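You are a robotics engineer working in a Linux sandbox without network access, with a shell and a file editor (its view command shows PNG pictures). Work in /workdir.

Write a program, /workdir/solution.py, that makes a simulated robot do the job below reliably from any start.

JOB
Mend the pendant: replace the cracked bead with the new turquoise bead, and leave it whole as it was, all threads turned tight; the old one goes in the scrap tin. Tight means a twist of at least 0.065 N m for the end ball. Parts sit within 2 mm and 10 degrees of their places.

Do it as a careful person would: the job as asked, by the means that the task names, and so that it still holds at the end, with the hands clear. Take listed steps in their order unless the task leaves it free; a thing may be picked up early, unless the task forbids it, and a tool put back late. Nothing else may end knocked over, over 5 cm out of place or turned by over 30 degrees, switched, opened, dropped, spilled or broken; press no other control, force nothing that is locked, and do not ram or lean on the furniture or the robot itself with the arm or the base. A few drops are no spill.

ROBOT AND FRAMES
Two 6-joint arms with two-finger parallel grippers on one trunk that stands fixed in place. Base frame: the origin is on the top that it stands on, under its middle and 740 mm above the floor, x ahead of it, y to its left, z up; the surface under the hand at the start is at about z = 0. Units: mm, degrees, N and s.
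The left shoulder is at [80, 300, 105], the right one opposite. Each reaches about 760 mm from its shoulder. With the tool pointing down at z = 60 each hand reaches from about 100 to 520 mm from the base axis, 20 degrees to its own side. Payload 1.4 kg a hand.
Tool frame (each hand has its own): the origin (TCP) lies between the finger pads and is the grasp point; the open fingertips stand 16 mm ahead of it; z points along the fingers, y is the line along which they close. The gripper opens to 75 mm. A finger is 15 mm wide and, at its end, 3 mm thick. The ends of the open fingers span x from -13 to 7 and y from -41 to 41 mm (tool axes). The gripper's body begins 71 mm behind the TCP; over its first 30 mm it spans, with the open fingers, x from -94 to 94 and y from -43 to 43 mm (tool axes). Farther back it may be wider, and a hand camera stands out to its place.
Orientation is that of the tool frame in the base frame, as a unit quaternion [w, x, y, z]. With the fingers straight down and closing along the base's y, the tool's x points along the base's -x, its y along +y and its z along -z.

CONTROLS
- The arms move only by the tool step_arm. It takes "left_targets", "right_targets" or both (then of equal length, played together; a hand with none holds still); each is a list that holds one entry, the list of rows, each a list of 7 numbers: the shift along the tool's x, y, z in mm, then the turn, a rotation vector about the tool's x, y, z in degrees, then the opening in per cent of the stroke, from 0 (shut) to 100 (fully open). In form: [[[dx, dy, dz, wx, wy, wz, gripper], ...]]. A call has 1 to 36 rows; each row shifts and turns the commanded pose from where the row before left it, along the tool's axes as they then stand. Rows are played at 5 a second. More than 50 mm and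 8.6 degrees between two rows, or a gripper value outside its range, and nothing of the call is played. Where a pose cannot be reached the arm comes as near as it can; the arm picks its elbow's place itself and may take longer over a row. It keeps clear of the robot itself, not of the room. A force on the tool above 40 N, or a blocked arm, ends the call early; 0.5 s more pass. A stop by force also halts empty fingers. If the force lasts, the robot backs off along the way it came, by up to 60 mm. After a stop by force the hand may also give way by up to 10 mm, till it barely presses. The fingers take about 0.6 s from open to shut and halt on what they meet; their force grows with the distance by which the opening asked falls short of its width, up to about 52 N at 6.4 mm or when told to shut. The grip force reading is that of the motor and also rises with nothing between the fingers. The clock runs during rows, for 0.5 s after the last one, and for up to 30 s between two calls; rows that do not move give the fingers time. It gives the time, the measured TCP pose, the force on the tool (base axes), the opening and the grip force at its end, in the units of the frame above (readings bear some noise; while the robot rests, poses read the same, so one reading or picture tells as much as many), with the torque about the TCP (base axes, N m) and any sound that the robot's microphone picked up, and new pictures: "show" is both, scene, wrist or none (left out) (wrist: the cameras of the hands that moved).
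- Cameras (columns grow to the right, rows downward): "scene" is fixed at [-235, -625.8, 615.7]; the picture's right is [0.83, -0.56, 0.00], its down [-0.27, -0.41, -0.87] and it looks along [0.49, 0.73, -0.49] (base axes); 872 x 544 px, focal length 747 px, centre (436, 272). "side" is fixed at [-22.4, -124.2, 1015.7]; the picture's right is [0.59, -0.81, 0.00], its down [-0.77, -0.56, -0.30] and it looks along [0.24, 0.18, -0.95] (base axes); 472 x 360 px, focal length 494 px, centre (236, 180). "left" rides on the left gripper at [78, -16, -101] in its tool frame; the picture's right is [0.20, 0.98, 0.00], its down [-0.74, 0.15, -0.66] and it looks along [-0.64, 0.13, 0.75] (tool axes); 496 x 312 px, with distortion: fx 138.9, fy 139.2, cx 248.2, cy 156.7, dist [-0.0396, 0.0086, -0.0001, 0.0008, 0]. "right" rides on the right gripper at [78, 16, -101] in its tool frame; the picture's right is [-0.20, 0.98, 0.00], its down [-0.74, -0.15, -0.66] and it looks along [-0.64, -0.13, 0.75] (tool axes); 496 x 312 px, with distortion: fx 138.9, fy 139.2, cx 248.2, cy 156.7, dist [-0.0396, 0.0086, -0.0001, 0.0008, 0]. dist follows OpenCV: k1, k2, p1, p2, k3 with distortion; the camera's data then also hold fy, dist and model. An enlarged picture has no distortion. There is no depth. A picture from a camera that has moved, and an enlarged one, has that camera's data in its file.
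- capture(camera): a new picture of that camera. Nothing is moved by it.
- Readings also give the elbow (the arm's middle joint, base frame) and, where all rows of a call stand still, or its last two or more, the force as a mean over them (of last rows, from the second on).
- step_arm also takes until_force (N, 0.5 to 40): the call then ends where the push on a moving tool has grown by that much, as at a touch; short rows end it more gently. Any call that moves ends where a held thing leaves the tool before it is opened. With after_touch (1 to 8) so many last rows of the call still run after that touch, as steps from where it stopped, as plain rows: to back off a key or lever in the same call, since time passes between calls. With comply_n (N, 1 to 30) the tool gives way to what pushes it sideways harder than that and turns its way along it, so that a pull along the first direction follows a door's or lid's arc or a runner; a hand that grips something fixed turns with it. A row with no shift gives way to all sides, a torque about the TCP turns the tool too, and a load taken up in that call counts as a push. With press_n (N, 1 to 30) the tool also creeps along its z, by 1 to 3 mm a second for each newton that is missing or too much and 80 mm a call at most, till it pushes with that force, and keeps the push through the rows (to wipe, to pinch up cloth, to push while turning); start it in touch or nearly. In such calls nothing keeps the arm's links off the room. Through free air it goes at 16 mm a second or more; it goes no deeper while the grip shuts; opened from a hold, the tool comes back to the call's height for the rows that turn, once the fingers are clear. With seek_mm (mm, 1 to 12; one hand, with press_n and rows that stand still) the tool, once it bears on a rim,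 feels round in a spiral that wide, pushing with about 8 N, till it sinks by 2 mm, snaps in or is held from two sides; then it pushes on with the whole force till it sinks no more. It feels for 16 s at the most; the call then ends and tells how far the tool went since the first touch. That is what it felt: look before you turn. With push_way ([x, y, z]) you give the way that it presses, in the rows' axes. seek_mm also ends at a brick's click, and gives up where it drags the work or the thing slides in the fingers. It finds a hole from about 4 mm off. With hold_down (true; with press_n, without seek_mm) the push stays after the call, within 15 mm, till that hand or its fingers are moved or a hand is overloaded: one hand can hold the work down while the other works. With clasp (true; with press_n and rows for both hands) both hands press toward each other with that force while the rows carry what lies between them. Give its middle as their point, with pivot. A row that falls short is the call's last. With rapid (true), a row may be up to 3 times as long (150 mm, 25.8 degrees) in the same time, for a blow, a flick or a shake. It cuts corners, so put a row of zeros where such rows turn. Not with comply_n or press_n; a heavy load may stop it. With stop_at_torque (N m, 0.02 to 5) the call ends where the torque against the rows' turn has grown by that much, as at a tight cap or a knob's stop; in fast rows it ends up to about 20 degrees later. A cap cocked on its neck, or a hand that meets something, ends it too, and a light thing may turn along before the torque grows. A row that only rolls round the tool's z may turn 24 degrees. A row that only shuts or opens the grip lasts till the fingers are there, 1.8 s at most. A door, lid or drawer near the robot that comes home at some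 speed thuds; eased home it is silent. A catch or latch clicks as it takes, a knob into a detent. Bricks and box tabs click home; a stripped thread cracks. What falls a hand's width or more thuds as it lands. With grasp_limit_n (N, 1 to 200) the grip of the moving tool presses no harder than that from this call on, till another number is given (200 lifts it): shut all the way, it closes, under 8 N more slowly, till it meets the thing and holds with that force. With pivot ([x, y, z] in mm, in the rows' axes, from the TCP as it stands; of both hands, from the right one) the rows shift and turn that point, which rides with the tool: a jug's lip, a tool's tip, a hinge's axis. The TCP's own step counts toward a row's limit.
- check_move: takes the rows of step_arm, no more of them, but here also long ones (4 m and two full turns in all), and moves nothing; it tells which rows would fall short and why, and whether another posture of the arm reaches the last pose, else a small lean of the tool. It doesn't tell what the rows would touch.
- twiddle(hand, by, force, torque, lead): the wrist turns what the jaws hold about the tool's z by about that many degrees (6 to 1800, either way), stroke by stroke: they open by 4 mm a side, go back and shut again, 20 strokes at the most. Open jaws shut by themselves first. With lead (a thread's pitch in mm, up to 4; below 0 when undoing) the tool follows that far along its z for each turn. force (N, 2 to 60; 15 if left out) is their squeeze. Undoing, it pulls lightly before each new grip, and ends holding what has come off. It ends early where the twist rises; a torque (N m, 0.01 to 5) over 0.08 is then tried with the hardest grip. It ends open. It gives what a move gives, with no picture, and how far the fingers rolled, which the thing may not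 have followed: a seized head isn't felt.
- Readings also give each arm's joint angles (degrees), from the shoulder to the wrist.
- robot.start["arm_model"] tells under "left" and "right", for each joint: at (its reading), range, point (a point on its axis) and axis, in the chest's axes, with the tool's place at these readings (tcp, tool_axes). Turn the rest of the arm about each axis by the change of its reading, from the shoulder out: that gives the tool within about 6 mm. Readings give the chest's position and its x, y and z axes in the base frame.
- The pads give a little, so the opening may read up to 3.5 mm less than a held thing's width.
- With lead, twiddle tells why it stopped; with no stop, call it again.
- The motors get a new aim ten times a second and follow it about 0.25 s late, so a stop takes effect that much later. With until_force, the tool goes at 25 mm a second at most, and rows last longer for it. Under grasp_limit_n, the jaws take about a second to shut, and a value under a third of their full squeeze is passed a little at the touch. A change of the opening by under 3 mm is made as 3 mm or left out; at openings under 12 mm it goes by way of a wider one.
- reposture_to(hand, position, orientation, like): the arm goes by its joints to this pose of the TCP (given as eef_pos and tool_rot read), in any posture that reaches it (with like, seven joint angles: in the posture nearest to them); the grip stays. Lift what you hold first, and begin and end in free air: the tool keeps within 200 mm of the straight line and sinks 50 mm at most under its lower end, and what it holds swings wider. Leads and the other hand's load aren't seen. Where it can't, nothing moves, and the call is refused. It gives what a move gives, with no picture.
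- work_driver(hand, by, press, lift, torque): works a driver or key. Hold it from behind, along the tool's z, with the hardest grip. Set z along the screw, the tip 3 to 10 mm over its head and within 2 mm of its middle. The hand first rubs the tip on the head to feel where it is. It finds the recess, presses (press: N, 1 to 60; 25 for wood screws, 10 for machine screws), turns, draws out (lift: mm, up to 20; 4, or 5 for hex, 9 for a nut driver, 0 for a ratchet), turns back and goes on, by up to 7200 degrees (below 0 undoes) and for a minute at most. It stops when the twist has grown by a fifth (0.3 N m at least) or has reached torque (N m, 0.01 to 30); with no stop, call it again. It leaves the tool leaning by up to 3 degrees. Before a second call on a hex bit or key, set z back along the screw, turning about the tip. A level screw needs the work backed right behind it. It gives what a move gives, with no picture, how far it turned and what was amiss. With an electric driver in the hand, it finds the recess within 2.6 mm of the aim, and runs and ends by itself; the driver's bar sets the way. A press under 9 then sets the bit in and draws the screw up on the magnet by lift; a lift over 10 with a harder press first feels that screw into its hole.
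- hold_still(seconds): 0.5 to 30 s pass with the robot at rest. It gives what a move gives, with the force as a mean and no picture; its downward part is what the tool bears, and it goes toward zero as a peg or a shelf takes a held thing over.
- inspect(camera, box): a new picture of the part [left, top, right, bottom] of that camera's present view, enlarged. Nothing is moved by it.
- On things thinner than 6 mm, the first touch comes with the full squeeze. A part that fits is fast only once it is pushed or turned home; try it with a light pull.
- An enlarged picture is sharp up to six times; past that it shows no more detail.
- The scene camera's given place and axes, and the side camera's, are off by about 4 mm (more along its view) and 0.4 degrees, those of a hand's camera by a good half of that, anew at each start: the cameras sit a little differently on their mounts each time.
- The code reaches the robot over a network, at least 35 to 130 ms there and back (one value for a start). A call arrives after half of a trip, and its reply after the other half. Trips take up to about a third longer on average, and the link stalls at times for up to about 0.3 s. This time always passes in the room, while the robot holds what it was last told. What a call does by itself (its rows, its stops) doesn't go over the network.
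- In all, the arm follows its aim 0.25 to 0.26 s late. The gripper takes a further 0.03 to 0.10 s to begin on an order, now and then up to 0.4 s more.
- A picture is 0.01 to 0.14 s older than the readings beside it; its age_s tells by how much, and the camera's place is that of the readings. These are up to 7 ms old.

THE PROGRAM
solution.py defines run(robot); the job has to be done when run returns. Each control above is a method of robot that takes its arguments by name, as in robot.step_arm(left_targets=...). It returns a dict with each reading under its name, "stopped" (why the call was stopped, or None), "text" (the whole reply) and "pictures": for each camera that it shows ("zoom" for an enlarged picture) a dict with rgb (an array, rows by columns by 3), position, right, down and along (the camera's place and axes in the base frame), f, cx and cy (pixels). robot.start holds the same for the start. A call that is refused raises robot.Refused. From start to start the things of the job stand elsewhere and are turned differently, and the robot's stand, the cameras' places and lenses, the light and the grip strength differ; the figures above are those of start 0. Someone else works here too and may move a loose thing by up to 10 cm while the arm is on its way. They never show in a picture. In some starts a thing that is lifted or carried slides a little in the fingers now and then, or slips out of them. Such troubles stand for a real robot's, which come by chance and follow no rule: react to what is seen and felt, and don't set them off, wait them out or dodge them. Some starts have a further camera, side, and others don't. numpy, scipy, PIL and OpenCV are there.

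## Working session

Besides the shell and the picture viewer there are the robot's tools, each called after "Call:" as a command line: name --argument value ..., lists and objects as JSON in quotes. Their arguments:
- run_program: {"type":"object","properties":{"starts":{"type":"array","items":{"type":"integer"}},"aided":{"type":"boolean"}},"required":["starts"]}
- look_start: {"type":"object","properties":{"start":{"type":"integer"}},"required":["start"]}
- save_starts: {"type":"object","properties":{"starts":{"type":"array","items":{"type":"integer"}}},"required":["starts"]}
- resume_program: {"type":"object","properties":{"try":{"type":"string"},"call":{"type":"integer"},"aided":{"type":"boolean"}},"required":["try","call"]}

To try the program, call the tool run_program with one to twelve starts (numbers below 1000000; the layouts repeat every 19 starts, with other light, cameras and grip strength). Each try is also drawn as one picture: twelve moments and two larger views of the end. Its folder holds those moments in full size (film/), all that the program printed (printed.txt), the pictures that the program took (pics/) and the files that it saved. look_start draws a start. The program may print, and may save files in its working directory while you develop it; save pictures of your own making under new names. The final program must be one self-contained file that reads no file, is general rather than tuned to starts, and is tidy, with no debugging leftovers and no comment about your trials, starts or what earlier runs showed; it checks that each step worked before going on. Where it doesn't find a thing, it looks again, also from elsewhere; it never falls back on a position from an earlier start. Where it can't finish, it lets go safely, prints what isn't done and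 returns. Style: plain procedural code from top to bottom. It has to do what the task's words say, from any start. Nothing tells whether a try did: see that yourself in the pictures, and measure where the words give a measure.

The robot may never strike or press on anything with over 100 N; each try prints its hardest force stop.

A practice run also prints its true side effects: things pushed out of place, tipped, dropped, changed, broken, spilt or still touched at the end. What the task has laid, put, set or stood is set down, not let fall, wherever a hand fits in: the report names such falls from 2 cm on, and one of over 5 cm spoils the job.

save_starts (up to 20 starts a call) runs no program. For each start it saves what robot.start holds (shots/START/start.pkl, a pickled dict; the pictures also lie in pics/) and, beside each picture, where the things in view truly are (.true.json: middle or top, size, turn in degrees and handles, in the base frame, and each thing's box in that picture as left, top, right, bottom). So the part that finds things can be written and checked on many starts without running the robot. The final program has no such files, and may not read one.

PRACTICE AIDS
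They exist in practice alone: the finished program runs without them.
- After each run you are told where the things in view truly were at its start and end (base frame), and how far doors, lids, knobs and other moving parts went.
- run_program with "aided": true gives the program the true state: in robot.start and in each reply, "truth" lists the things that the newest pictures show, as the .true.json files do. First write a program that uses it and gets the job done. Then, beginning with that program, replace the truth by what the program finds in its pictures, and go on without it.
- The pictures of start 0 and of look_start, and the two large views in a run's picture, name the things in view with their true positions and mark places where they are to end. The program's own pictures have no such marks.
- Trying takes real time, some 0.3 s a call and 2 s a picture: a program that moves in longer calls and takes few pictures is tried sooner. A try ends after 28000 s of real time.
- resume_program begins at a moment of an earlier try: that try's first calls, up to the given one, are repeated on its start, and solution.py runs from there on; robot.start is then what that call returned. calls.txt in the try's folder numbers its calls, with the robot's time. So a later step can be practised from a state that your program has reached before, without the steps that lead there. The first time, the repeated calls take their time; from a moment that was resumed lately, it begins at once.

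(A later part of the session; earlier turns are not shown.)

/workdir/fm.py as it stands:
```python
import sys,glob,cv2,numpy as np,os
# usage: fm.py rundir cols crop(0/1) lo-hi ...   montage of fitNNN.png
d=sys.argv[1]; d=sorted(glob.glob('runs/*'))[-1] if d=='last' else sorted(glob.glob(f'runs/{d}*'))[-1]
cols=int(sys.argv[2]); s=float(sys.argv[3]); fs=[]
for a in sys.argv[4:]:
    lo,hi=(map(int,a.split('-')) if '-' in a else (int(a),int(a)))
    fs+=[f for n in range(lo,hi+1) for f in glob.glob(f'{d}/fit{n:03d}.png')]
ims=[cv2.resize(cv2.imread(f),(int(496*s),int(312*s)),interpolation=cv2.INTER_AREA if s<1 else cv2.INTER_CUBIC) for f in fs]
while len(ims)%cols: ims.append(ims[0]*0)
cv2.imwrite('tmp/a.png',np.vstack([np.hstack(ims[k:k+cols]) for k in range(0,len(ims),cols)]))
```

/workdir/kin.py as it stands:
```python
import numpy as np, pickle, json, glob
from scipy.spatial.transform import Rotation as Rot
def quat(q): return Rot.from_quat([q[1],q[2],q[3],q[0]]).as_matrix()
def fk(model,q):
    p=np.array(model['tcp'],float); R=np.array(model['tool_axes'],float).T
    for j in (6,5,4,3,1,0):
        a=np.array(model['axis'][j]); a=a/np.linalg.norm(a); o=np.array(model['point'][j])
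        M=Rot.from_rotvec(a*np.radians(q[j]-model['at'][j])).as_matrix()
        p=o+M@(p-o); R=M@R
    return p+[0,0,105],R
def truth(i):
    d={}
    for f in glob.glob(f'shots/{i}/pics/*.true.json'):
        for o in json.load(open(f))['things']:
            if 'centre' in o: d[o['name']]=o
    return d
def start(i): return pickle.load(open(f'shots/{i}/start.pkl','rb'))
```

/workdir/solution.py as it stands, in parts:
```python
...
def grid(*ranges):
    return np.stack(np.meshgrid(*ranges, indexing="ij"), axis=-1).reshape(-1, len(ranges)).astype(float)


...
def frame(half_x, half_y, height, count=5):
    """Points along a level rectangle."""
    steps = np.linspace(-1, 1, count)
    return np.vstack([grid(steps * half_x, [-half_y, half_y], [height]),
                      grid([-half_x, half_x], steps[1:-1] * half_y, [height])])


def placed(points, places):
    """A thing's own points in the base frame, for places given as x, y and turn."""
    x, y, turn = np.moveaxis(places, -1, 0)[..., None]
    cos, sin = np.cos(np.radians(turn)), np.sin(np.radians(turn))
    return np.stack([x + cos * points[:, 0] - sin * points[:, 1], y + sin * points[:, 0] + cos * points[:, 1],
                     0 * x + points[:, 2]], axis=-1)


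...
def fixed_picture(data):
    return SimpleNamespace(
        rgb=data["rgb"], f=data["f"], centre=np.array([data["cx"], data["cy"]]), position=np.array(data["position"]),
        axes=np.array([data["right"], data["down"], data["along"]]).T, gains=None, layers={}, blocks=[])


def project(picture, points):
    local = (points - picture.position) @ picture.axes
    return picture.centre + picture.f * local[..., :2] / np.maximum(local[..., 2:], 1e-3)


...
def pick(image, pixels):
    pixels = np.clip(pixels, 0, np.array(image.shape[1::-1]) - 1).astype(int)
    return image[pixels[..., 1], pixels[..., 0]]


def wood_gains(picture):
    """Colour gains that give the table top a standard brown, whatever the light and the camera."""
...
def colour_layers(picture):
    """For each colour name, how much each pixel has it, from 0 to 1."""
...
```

View /workdir/tmp/a.png

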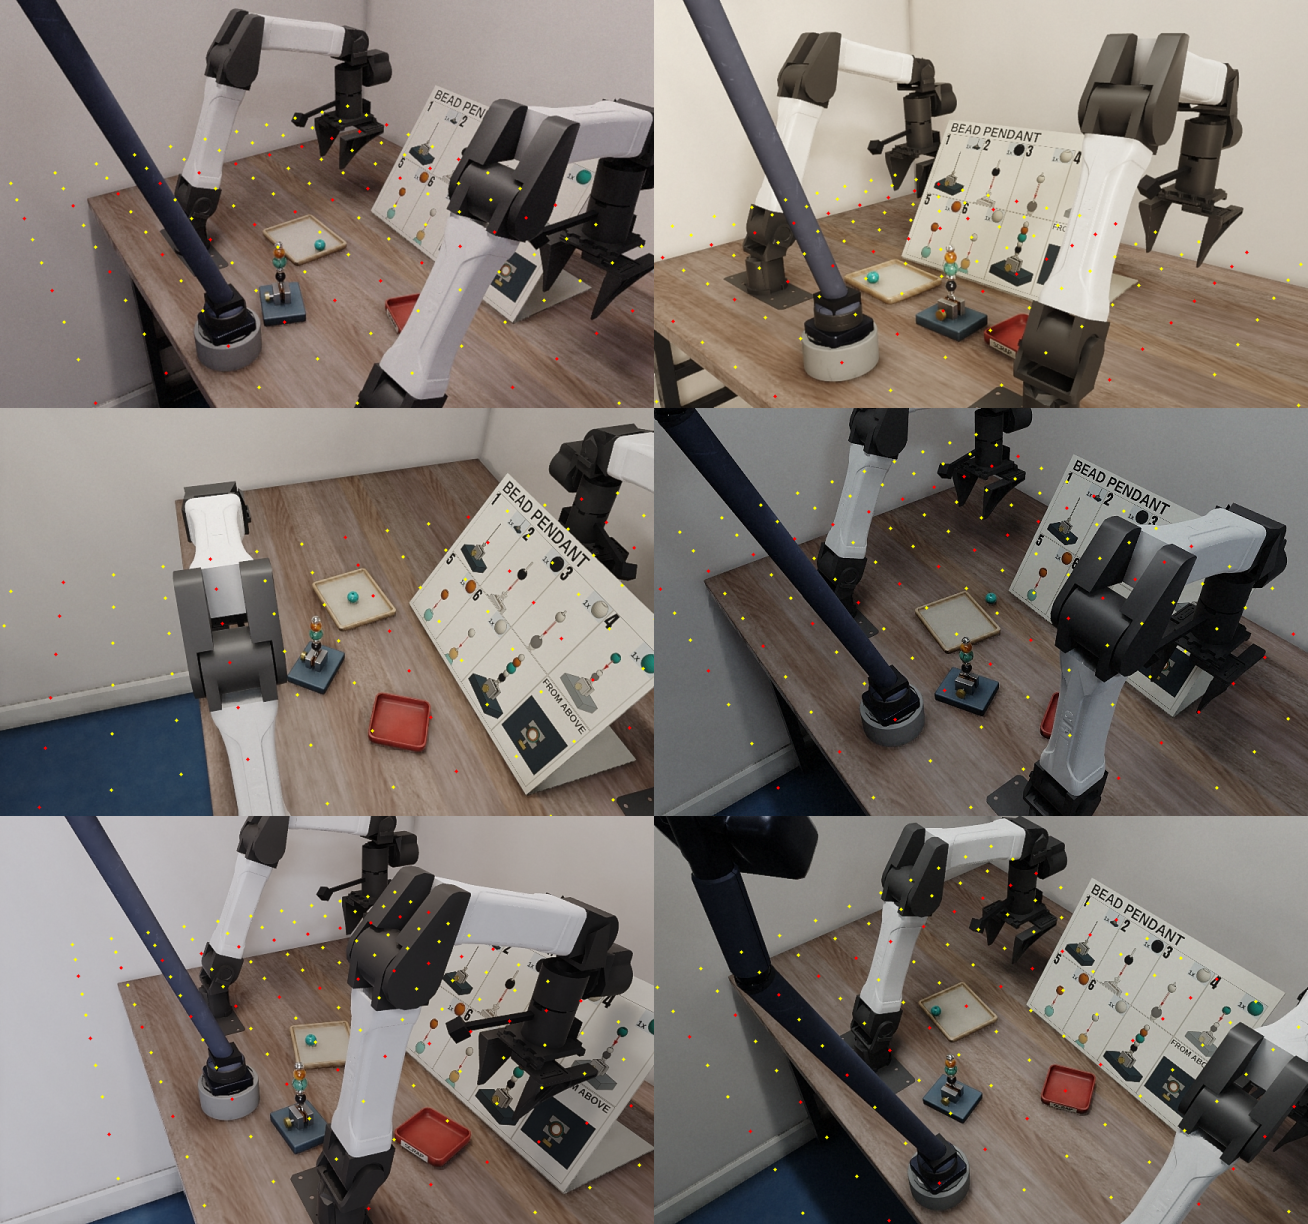

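```bash
cd /workdir && ls *.py; python -c "
from kin import *
for i in range(19):
    s=start(i); print(i,s['left_eef_pos'],s['right_eef_pos'],'side' in s['pictures'])
"; ls runs/024_start3/pics | grep -v json | tr '\n' ' ' | cut -c1-900; cat runs/024_start3/pics/003_*.json | head -c 900
```

```text
cal.py
cal2.py
dbg.py
dev.py
exp.py
exp_full.py
fm.py
geo.py
kin.py
kin2.py
lib.py
mont.py
solution.py
t1.py
t2.py
t3.py
t4.py
t5.py
vis.py
vis2.py
0 [394.1, 296.5, 116.6] [397.2, -296.0, 120.5] True
1 [304.3, 296.5, 131.8] [398.0, -295.8, 120.7] True
2 [397.8, 296.5, 113.3] [305.8, -297.1, 125.5] True
3 [399.7, 297.8, 119.7] [397.1, -296.3, 120.8] True
4 [396.6, 296.4, 114.5] [397.1, -295.7, 120.3] True
5 [304.4, 296.9, 128.0] [397.0, -296.3, 120.6] True
6 [397.3, 295.5, 125.6] [305.5, -296.8, 126.2] True
7 [305.3, 296.0, 126.2] [396.9, -295.8, 125.1] True
8 [396.5, 295.6, 116.5] [397.5, -295.5, 121.6] True
9 [399.1, 295.8, 125.6] [306.5, -296.4, 125.9] True
10 [396.7, 296.3, 120.1] [307.0, -298.7, 124.7] True
11 [397.2, 295.5, 117.1] [395.6, -296.7, 122.8] True
12 [305.3, 296.5, 124.0] [396.8, -296.3, 121.5] True
13 [306.0, 295.6, 123.4] [397.4, -296.1, 121.6] True
14 [395.6, 296.3, 115.7] [397.6, -296.3, 120.8] True
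15 [306.0, 297.1, 125.0] [399.2, -295.6, 127.1] True
16 [396.5, 295.8, 114.5] [398.1, -296.1, 120.3] True
17 [396.8, 296.7, 117.7] [396.8, -296.3, 123.1] True
18 [395.1, 297.6, 111.3] [398.0, -296.4, 128.1] True
000_left.png 000_right.png 000_scene.png 000_side.png 003_zoom.png 004_zoom.png 014_zoom.png 015_zoom.png 016_zoom.png 019_zoom.png 020_zoom.png 021_zoom.png 024_zoom.png 025_zoom.png 026_zoom.png 030_zoom.png 031_zoom.png 032_zoom.png 035_zoom.png 036_zoom.png 037_zoom.png 042_zoom.png 043_zoom.png 063_zoom.png 084_zoom.png 103_zoom.png 123_zoom.png 144_zoom.png 167_zoom.png 188_zoom.png 201_zoom.png 204_zoom.png 220_zoom.png 223_zoom.png 226_zoom.png 230_zoom.png 233_zoom.png 251_zoom.png 253_zoom.png 257_zoom.png 263_zoom.png 266_zoom.png 268_zoom.png 269_zoom.png 286_zoom.png 287_zoom.png 291_zoom.png 294_zoom.png 304_zoom.png 305_scene.png 309_zoom.png 310_zoom.png 314_zoom.png 316_zoom.png 328_zoom.png 329_scene.png 333_zoom.png 334_zoom.png 338_zoom.png 340_zoom.png 352_zoom.png 353_scene.png 357_zoom.png 358_zoom.png 362_zoom.png 364_zoom.png 380_zoom.png 381_scene.png 
{"position": [118.2, -128.3, 272.0], "right": [-0.8175, 0.5759, -0.0004], "down": [0.4335, 0.6159, 0.6579], "along": [0.3792, 0.5377, -0.7531], "f": 133.8, "cx": 249.1, "cy": 156.4, "age_s": 0.017}
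```

```bash
cd /workdir && cat > lay.py <<'E'
import sys,glob,json,cv2,numpy as np
import solution as S
from kin import *
ims=[]
for i in map(int,sys.argv[1:]):
    s=start(i); t=truth(i)['bead tray']
    for name in ('scene','side'):
        if name not in s['pictures']: continue
        p=S.fixed_picture(s['pictures'][name]); L=S.colour_layers(p)
        c=S.project(p,np.array(t['centre'],float)).astype(int); r=int(p.f*130/np.linalg.norm(p.position-t['centre']))
        def crop(im): return cv2.resize(cv2.getRectSubPix(im,(2*r,2*r),tuple(map(float,c))),(160,160))
        g=np.clip(p.rgb*S.wood_gains(p),0,255).astype(np.uint8)[:,:,::-1].copy()
        ims.append(np.vstack([crop(g),crop(np.dstack([L['tan']*255]*3).astype(np.uint8))]))
while len(ims)%8: ims.append(ims[0]*0)
cv2.imwrite('tmp/a.png',np.vstack([np.hstack(ims[k:k+8]) for k in range(0,len(ims),8)]))
E
python lay.py 0 1 2 3 4 5 6 7 8 9 10 11 12 13
```

```text
(no output)
```

View /workdir/tmp/a.png

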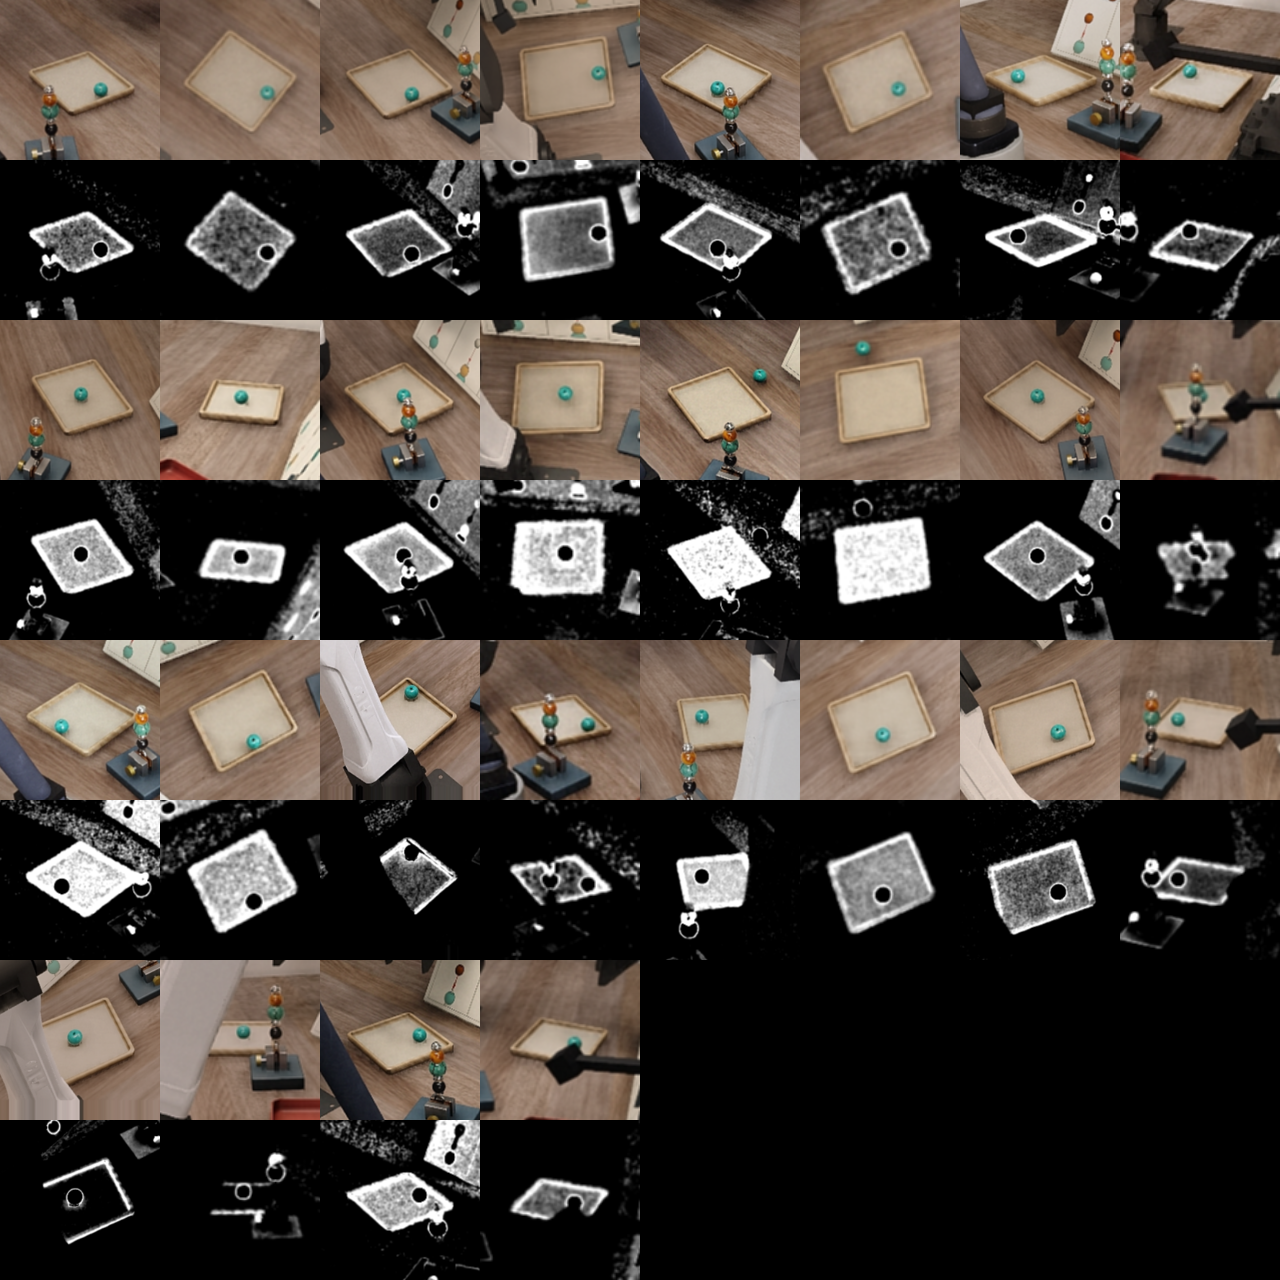

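```bash
cd /workdir && cat > t6.py <<'E'
import sys,glob,json,cv2,numpy as np
import solution as S
from kin import *
np.set_printoptions(precision=2,suppress=True)
for i in range(19):
    s=start(i); t=truth(i)['bead tray']; pl=np.r_[t['centre'][:2],t['yaw']]; out=[]
    for name in ('scene','side'):
        p=S.fixed_picture(s['pictures'][name])
        r,g,b=cv2.split(np.log(cv2.GaussianBlur(p.rgb*S.wood_gains(p),(0,0),0.7)+6))
        for pts in (S.grid(np.arange(-45,46,5),np.arange(-35,36,5),[6]),S.frame(85,75,0,20)):
            px=S.project(p,S.placed(pts,pl)); G=np.exp(S.pick(g,px)); R=S.pick(r-g,px); B=S.pick(b-g,px)
            out.append('%3d %.2f %.2f'%(np.median(G),np.median(R),np.median(B)))
    print(i,' | '.join(out))
E
python t6.py
```

```text
0 178 0.08 -0.10 | 105 0.20 -0.16 | 165 0.10 -0.12 | 109 0.21 -0.14
1 163 0.11 -0.12 | 101 0.21 -0.18 | 156 0.12 -0.14 | 106 0.19 -0.16
2 194 0.05 -0.08 | 122 0.18 -0.17 | 177 0.09 -0.11 | 117 0.19 -0.15
3 198 0.05 -0.06 | 117 0.18 -0.20 | 195 0.05 -0.06 |  98 0.23 -0.19
4 166 0.10 -0.14 | 106 0.22 -0.23 | 213 0.06 -0.10 | 124 0.18 -0.17
5 175 0.09 -0.13 | 102 0.21 -0.20 | 168 0.10 -0.15 | 102 0.20 -0.18
6 200 0.07 -0.13 | 114 0.19 -0.16 | 188 0.09 -0.15 | 125 0.18 -0.14
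7 160 0.11 -0.14 |  95 0.22 -0.16 | 170 0.08 -0.11 | 100 0.18 -0.16
8 205 0.03 -0.09 | 116 0.19 -0.19 | 192 0.06 -0.11 | 114 0.19 -0.15
9 195 0.06 -0.08 | 117 0.17 -0.12 | 194 0.06 -0.08 | 101 0.22 -0.21
10 184 0.06 -0.11 | 144 0.16 -0.15 | 190 0.07 -0.10 | 129 0.18 -0.12
11 179 0.10 -0.12 | 121 0.18 -0.13 | 184 0.08 -0.09 | 110 0.17 -0.17
12 166 0.10 -0.09 | 122 0.19 -0.15 | 168 0.10 -0.08 | 125 0.11 -0.08
13 175 0.08 -0.12 |  93 0.20 -0.21 | 172 0.08 -0.10 |  92 0.19 -0.18
14 151 0.10 -0.14 |  80 0.24 -0.21 | 166 0.08 -0.12 |  76 0.20 -0.18
15 166 0.09 -0.13 |  94 0.22 -0.20 | 159 0.10 -0.15 |  90 0.21 -0.18
16 196 0.05 -0.12 | 110 0.19 -0.15 | 170 0.10 -0.15 | 120 0.16 -0.13
17 185 0.05 -0.09 | 106 0.20 -0.16 | 175 0.07 -0.11 | 123 0.17 -0.13
18 206 0.06 -0.11 | 105 0.21 -0.17 | 194 0.07 -0.11 | 112 0.17 -0.17
```

```bash
cd /workdir && grep "##" runs/024_start6/moves.txt | tail -22 | cut -c1-200; grep -n "out of reach" runs/024_start*/moves.txt | cut -d: -f1 | uniq -c; n=$(grep -n "## part turq" runs/024_start6/moves.txt | head -1 | cut -d: -f1); sed -n "$n,$((n+22))p" runs/024_start6/moves.txt | grep -v "feel sent" | sed 's/  */ /g'| cut -c1-260; grep -h "## part\|Setback" runs/024_start0/moves.txt | cut -c1-200; ls runs/024_start6/fit* | wc -l
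```

```text
## take cracked bead 0.0 0 28 e 0.8 [129.47 -24.44  94.5 ]
## hold cracked bead [-0.53 -0.04  9.9 ] expected [-0.41 -0.24  9.9 ] size [-0.63 -0.06 10.04] 21.3
## tin [ 230.75 -185.25    0.  ] 0.64
## tin again [1.25 3.12 0.  ] 0.68
## check cracked bead [-0.09 -0.11 -0.  ] size [-1.2  -0.26 10.7 ]
## down cracked bead [-5.03 -3.36 -1.1 ]
## tray [225. 135.  80.] 0.71
## part turquoise bead [312.88 138.75   0.  ] 0.84 [325.28 155.12  -9.26]
## floor -5.07 0.0
## Setback: the turquoise bead isn't where it was 472.9 37.2 [300.82 145.91  18.29] turqu(319, 138, 10)y-6t180
## tray [225.  132.5  80. ] 0.69
## part turquoise bead [311.37 134.97   0.  ] 0.84 [322.62 150.33  -4.49]
## floor -5.5 0.0
## Setback: the turquoise bead isn't where it was 509.1 37.2 [297.83 145.51  16.29] turqu(319, 138, 10)y-6t180
## tray [226.25 133.75  81.25] 0.7
## part turquoise bead [312.5  135.56   0.  ] 0.84 [324.59 152.65  -6.4 ]
## floor -5.44 0.0
## Setback: the turquoise bead isn't where it was 548.3 37.2 [299.27 144.69  16.69] turqu(319, 138, 10)y-6t180
## tray [223.75 133.75  81.25] 0.72
## part turquoise bead [312.89 136.23   0.  ] 0.84 [322.74 150.94  -4.02]
## floor -5.12 0.0
## Setback: the turquoise bead isn't where it was 587.3 37.2 [299.33 148.25  19.37] turqu(319, 138, 10)y-6t180
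     15 runs/024_start3/moves.txt
## part turquoise bead [312.88 138.75 0. ] 0.84 [325.28 155.12 -9.26]
446.1 set_fingers<open_round<take<get 2 p [264.73 49.91 174.57] aim-p [-2.07 2.22 -4.33] slack [ 0.44 0.5 0.24 -0.22 -0.02 -0.34] j6 1 F[-0.5, -1.2, -0.7] Tz0.03 gap37.2 g0.0 
452.8 travel<take<get 28 p [309.89 144.27 46.83] aim-p [ 1.01 -1.34 4.93] slack [-0.16 -1.31 1.33 -0.88 0.02 0.02] j6 63 F[0.2, 1.5, 0.5] Tz0.01 gap37.2 g0.0 
454.6 line_to<take<get 5 p [305.23 146.43 32.46] aim-p [-0.73 -0.01 -4.39] slack [ 0.15 0.48 0.12 -0.13 0.27 0.42] j6 64 F[0.5, 1.3, 0.6] Tz0.04 gap37.2 g0.1 
456.2 line_to<take<get 4 p [301.29 145.32 22.17] aim-p [-0.59 1.31 -3.27] slack [ 0.26 0.7 -0.44 0.12 0.49 0.45] j6 64 F[0.1, 0.1, 0.1] Tz0.02 gap37.2 g0.2 
457.2 feel<take<get 2 p [301.16 144.74 20.41] aim-p [-0.94 1.61 -1.54] slack [ 0.21 0.6 -0.73 0.44 0.16 0.35] j6 64 F[0.4, -1.0, 0.1] Tz-0.05 gap37.2 g0.2 
458.3 feel<take<get<thread_on 2 p [301.18 145.24 20.7 ] aim-p [-1.07 0.86 -3.33] slack [ 0.15 0.64 -0.44 0.2 -0.02 -0.07] j6 65 F[-0.5, -2.5, -0.4] Tz0.0 gap37.2 g0.1 
459.3 feel<take<get<thread_on 2 p [300.79 145.52 21.05] aim-p [-0.78 0.32 -5.18] slack [ 0.1 0.82 -0.37 0.12 -0. -0.09] j6 65 F[-0.5, -1.7, 0.3] Tz0.02 gap37.2 g0.1 
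460.3 feel<take<get<thread_on 2 p [300.8 145.57 20.87] aim-p [-0.9 0.01 -6.5 ] slack [ 0.1 0.97 -0.34 0.12 -0. -0.09] j6 65 F[0.0, -0.9, 0.0] Tz-0.01 gap37.2 g0.1 
461.3 feel<take<get<thread_on 2 p [301.05 146.3 19.67] aim-p [-1.25 -0.98 -6.8 ] slack [ 0.09 0.72 0.15 -0.1 -0.01 -0.09] j6 65 F[0.9, -0.3, 0.5] Tz0.0 gap37.2 g0.0 
462.4 feel<take<get<thread_on 2 p [301.05 146.14 19.53] aim-p [-1.35 -1.09 -8.15] slack [ 0.09 0.9 0.12 -0.1 -0.03 -0.09] j6 65 F[-0.5, -0.4, 0.2] Tz-0.02 gap37.2 g0.2 
463.4 feel<take<get<thread_on 2 p [301.08 146.22 17.57] aim-p [-1.5 -1.44 -7.69] slack [ 0.09 1.01 -0.21 0.32 -0.03 -0.09] j6 65 F[-0.1, -0.5, 0.0] Tz0.02 gap37.2 g0.1 
464.4 feel<take<get<thread_on 2 p [300.8 145.54 15.83] aim-p [-1.33 -1.04 -7.44] slack [ 0.09 0.86 0.03 -0.02 -0.03 -0.09] j6 65 F[-0.3, -0.8, -0.2] Tz0.01 gap37.2 g0.1 
465.4 feel<take<get<thread_on 2 p [300.76 145.5 15.66] aim-p [-1.41 -1.28 -8.77] slack [ 0.09 1.02 0.03 -0.02 -0.02 -0.09] j6 65 F[0.4, -1.0, 0.4] Tz0.0 gap37.2 g0.0 
## part turquoise bead [275.88 138.62   0.  ] 0.84 [275.53 139.67  10.88]
## Setback: the turquoise bead isn't where it was 475.7 37.2 [273.54 142.    58.28] turqu(244, 199, 16)y154t0
## part turquoise bead [259.63 192.41   0.  ] 0.84 [263.22 193.63   2.65]
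43
```

```bash
cd /workdir && n=$(grep -n "## part turq" runs/024_start6/moves.txt | head -1 | cut -d: -f1); sed -n "$((n+23)),$((n+40))p" runs/024_start6/moves.txt | grep -v "feel sent" | sed 's/  */ /g'| cut -c1-200; python fm.py 024_start6 3 0.8 27-32
```

```text
466.5 feel<take<get<thread_on 2 p [300.76 145.42 15.55] aim-p [ -1.52 -1.48 -10.15] slack [ 0.09 1.19 0.03 -0.03 -0.03 -0.09] j6 65 F[-0.5, -1.1, 1.3] Tz0.03 gap37.2 g0.1 
467.5 feel<take<get<thread_on 2 p [300.51 144.88 11.9 ] aim-p [-1.38 -1.22 -7.99] slack [ 0.09 0.75 0.38 -0.34 -0.02 -0.09] j6 65 F[-1.2, -2.4, 1.6] Tz-0.01 gap37.0 g0.1 
468.5 feel<take<get<thread_on 2 p [300.52 144.87 11.9 ] aim-p [-1.51 -1.51 -9.48] slack [ 0.09 0.92 0.39 -0.34 -0.02 -0.09] j6 65 F[-1.2, -2.4, 1.2] Tz0.01 gap37.0 g0.1 
469.6 feel<take<get<thread_on 2 p [300.45 144.72 11.79] aim-p [ -1.56 -1.66 -10.87] slack [ 0.09 1.11 0.35 -0.34 -0.02 -0.09] j6 65 F[-0.1, -0.8, 1.5] Tz0.0 gap37.2 g0.1 
470.6 feel<take<get<thread_on 2 p [300.65 144.66 11.75] aim-p [ -1.88 -1.9 -12.32] slack [ 0.09 1.27 0.36 -0.34 -0.09 -0.09] j6 65 F[-0.2, -1.2, 3.6] Tz0.01 gap37.0 g0.1 
471.4 relax<take<get<thread_on 1 p [300.54 144.72 12.06] aim-p [-1.13 -0.3 -3.1 ] slack [ 0.07 0.25 0.19 -0.13 -0.11 -0.01] j6 65 F[-0.3, -1.0, 0.0] Tz-0.01 gap37.2 g0.2 
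## floor -5.07 0.0
472.9 line_to<lift<take 4 p [300.82 145.91 18.29] aim-p [-0.81 -0. 4.74] slack [ 0.07 -0.59 0. 0.3 -0.04 -0.01] j6 65 F[0.3, -0.2, -0.1] Tz-0.04 gap37.2 g0.0 
## Setback: the turquoise bead isn't where it was 472.9 37.2 [300.82 145.91 18.29] turqu(319, 138, 10)y-6t180
473.9 relax<recover<<module> 1 p [300.81 146.01 18.3 ] aim-p [-0.83 -0.19 1.86] slack [ 0.07 -0.25 0.03 0.2 -0.02 -0.01] j6 65 F[-0.4, 0.7, 0.6] Tz-0.03 gap37.2 g0.1 
479.4 line_to<lift<recover 24 p [301.31 144.41 151.85] aim-p [-1.71 0.79 5. ] slack [ 0.16 -0.04 -1.1 0.5 -0.21 -0.42] j6 63 F[0.3, 1.6, 0.5] Tz0.01 gap37.2 g0.1 
484.5 travel<view_over<find_part 22 p [259.55 60.51 173.61] aim-p [-3.63 -2.86 -0.27] slack [ 0.15 -0.6 1.02 0.2 -0.43 -0.65] j6 1 F[0.7, 0.5, -0.1] Tz0.0 gap37.2 g0.1 
## tray [225. 132.5 80. ] 0.69
```

View /workdir/tmp/a.png

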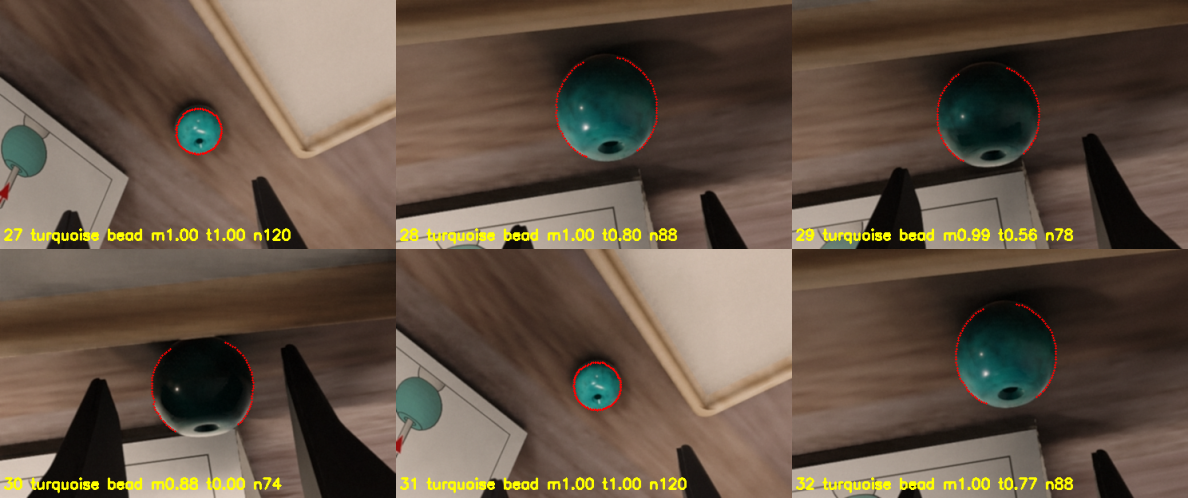

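```bash
cd /workdir && grep -h "## screw" runs/024_start0/moves.txt runs/024_start1/moves.txt | sed 's/  */ /g' | cut -c1-150; n=$(grep -n "## screw 8" runs/024_start0/moves.txt | cut -d: -f1); sed -n "$((n-34)),$((n))p" runs/024_start0/moves.txt | grep "stroke<tight" | sed 's/.*j6//' | cut -c1-70 | awk '{printf "%s:%s ",$1,$5}'; echo; tail -30 runs/024_start0/printed.txt | head -5; ls runs/024_start0 | grep -v fit
```

```text
## screw 0 0.02 [-0.58 -0.64 0.79] 12.2 30.0 penda(116, 39, 63)y-113t0 end b(116, 39, 127)y-108t0
## screw 1 0.03 [-0.17 -0.13 0.13] 12.8 30.4 penda(116, 39, 63)y-113t0 end b(116, 39, 127)y52t0
## screw 2 0.02 [-0.56 -0.57 0.7 ] 12.2 29.0 penda(116, 39, 63)y-113t0 end b(116, 39, 127)y-152t0
## screw 3 0.01 [ 0.36 -0.38 0.41] 12.8 30.0 penda(116, 39, 63)y-113t0 end b(116, 39, 127)y11t0
## screw 4 0.03 [ 0.4 0.11 -0.52] 12.2 29.9 penda(116, 39, 63)y-113t0 end b(116, 39, 126)y165t0
## screw 5 0.02 [-0.22 0.46 -0.04] 12.7 30.2 penda(116, 39, 63)y-113t0 end b(116, 39, 126)y-32t0
## screw 6 0.08 [-0.05 -0.72 -0.03] 12.2 30.5 penda(115, 38, 63)y-116t0 end b(115, 38, 126)y-149t0
## screw 7 0.07 [0.29 0.1 0.58] 12.2 27.9 penda(115, 38, 63)y-118t0 end b(115, 38, 126)y-157t0
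## screw 8 0.08 [-0. -0.04 0.39] 12.5 29.0 penda(115, 38, 63)y-118t0 end b(115, 38, 126)y-162t0
## screw 9 0.09 [ 0.22 -0.21 0.09] 12.7 30.3 penda(115, 37, 63)y-119t0 end b(115, 37, 126)y-169t0
## screw 10 0.09 [-0.34 0.39 -0.64] 12.7 33.6 penda(115, 37, 63)y-119t0 end b(115, 37, 126)y-173t0
## screw 0 0.01 [ 0.53 0.04 -0.01] 12.8 31.4 penda(261, 102, 63)y-82t0 end b(261, 102, 127)y-90t0
## screw 1 0.04 [0.69 0.09 1.81] 12.2 32.3 penda(261, 102, 63)y-82t0 end b(261, 102, 127)y61t0
## screw 2 -0.01 [ 0.66 -0.59 0.7 ] 12.5 30.5 penda(261, 102, 63)y-82t0 end b(261, 102, 127)y-130t0
## screw 3 0.03 [-0.03 -0.48 0.79] 12.5 31.5 penda(261, 102, 63)y-82t0 end b(261, 102, 127)y23t0
## screw 4 0.01 [-0.11 -1.1 0.09] 12.2 31.9 penda(261, 102, 63)y-82t0 end b(261, 102, 126)y-166t0
## screw 5 0.01 [-0.1 -0.6 0.34] 12.8 32.2 penda(260, 102, 63)y-82t0 end b(260, 102, 126)y-4t0
## screw 6 0.07 [-0.74 -0.42 0.58] 12.2 27.4 penda(261, 102, 63)y-82t0 end b(261, 102, 126)y-118t0
## screw 7 0.09 [-0.89 -0.15 0.08] 12.2 30.0 penda(261, 102, 63)y-83t0 end b(261, 102, 126)y-128t0
## screw 8 0.09 [-0.63 0.27 -0.66] 12.8 34.6 penda(261, 102, 63)y-83t0 end b(261, 102, 126)y-133t0
-52:Tz0.09 -59:Tz0.17 -67:Tz0.09 -75:Tz0.05 -83:Tz0.03 -90:Tz0.02 67:Tz0.01 91:Tz-0.03 -15:Tz0.09 -23:Tz0.15 -30:Tz0.09 -38:Tz0.1 -45:Tz0.04 -52:Tz0.03 -59:Tz0.13 -66:Tz0.13 -75:Tz0.08 -83:Tz0.03 -91:Tz0.0 
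pendant [115.62  60.12   0.  ] 0.59 True
stroke 7 [ 0.38 -0.84  1.45] True [-0.5   1.71  5.77]
hold end ball [ 0.53  0.17 11.54] expected [ 0.    0.   11.54] size [ 1.15  0.04 10.66] 12.2
down end ball [-1.31  4.44 -4.67]
hold amber bead [-0.29 -0.1  10.39] expected [ 0.28 -0.43 10.38] size [-1.95  0.25 12.67] 17.2
calls.txt
film
film.png
moves.txt
pics
printed.txt
solution.py
```

```bash
cd /workdir && for r in 024_start0 024_start1; do grep "stroke<tight\|## screw" runs/$r/moves.txt | sed 's/.*Tz//; s/ gap.*//; s/## screw.*/\n/' | tr '\n' ' ' | sed 's/   /\n/g' | cut -c1-120; echo; done; grep -l "hold_still" runs/*/calls.txt | head -3; tail -5 runs/024_start0/calls.txt | cut -c1-300
```

```text
0.04 0.04 0.04 0.03 0.0 0.03 0.01 0.0 0.0 0.01 -0.02
-0.04 -0.02 0.05 0.01 0.02 0.07 0.05 0.01 0.01 0.02 -0.01 0.04 0.01
0.0 0.01 0.0 0.0 0.04 0.03 0.02 0.0 0.03 0.02 0.01 0.04 0.02
-0.01 -0.02 0.02 0.02 0.04 0.02 -0.03 0.02 0.0 0.03 0.01 0.01 0.0
-0.01 -0.01 0.02 0.03 0.01 0.04 0.0 0.06 0.01 0.07 0.02 0.04 0.05
0.02 0.0 0.0 0.03 0.0 0.05 0.04 0.03 0.01 0.04 0.04 0.05 -0.02
0.02 0.0 -0.01 0.02 0.12 0.13 0.1 0.13 0.13 0.08 0.02 0.09 0.11
-0.04 0.0 0.05 0.09 0.07 0.05 0.04 0.09 0.17 0.09 0.05 0.03 0.02
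0.01 -0.03 0.09 0.15 0.09 0.1 0.04 0.03 0.13 0.13 0.08 0.03 0.0
-0.03 -0.03 0.05 0.11 0.13 0.06 0.1 0.03 0.05 0.12 0.11 0.09 0.13
-0.02 -0.05 0.07 0.0 0.1 0.14 0.17 0.1 0.05 0.04 0.05 0.12 0.15

0.04 -0.01 0.05 0.05 -0.02 -0.02 0.02 -0.01 0.05 -0.02 0.02
-0.03 -0.02 0.04 0.02 0.03 0.02 0.02 0.06 0.04 0.04 0.05 0.03 0.05
-0.03 -0.01 -0.02 0.0 -0.03 0.02 -0.01 0.0 -0.03 0.0 0.03 -0.01 -0.03
0.01 -0.01 0.03 0.03 0.03 0.03 0.02 0.03 0.04 0.06 0.0 -0.03 0.04
0.01 -0.01 -0.01 0.01 0.02 0.01 0.01 0.01 0.02 0.0 0.03 -0.03 0.01
-0.02 0.05 0.03 0.01 0.01 0.02 0.03 -0.03 0.01 -0.01 0.0 0.02 0.0
-0.04 0.01 0.11 0.07 0.0 0.06 0.11 0.09 0.1 0.05 0.03 0.01 0.13
-0.01 0.0 0.14 0.17 0.08 0.05 0.03 0.08 0.1 0.19 0.14 0.02 -0.01
-0.02 -0.05 -0.02 0.1 0.13 0.12 0.08 0.03 0.0 0.09 0.16 0.11 0.17

runs/013_start1/calls.txt
runs/013_start3/calls.txt
runs/020_start2/calls.txt
753 1156.5 s capture
754 1157.3 s step_arm
755 1158.6 s step_arm
756 1160.6 s step_arm
757 1162.7 s step_arm
```

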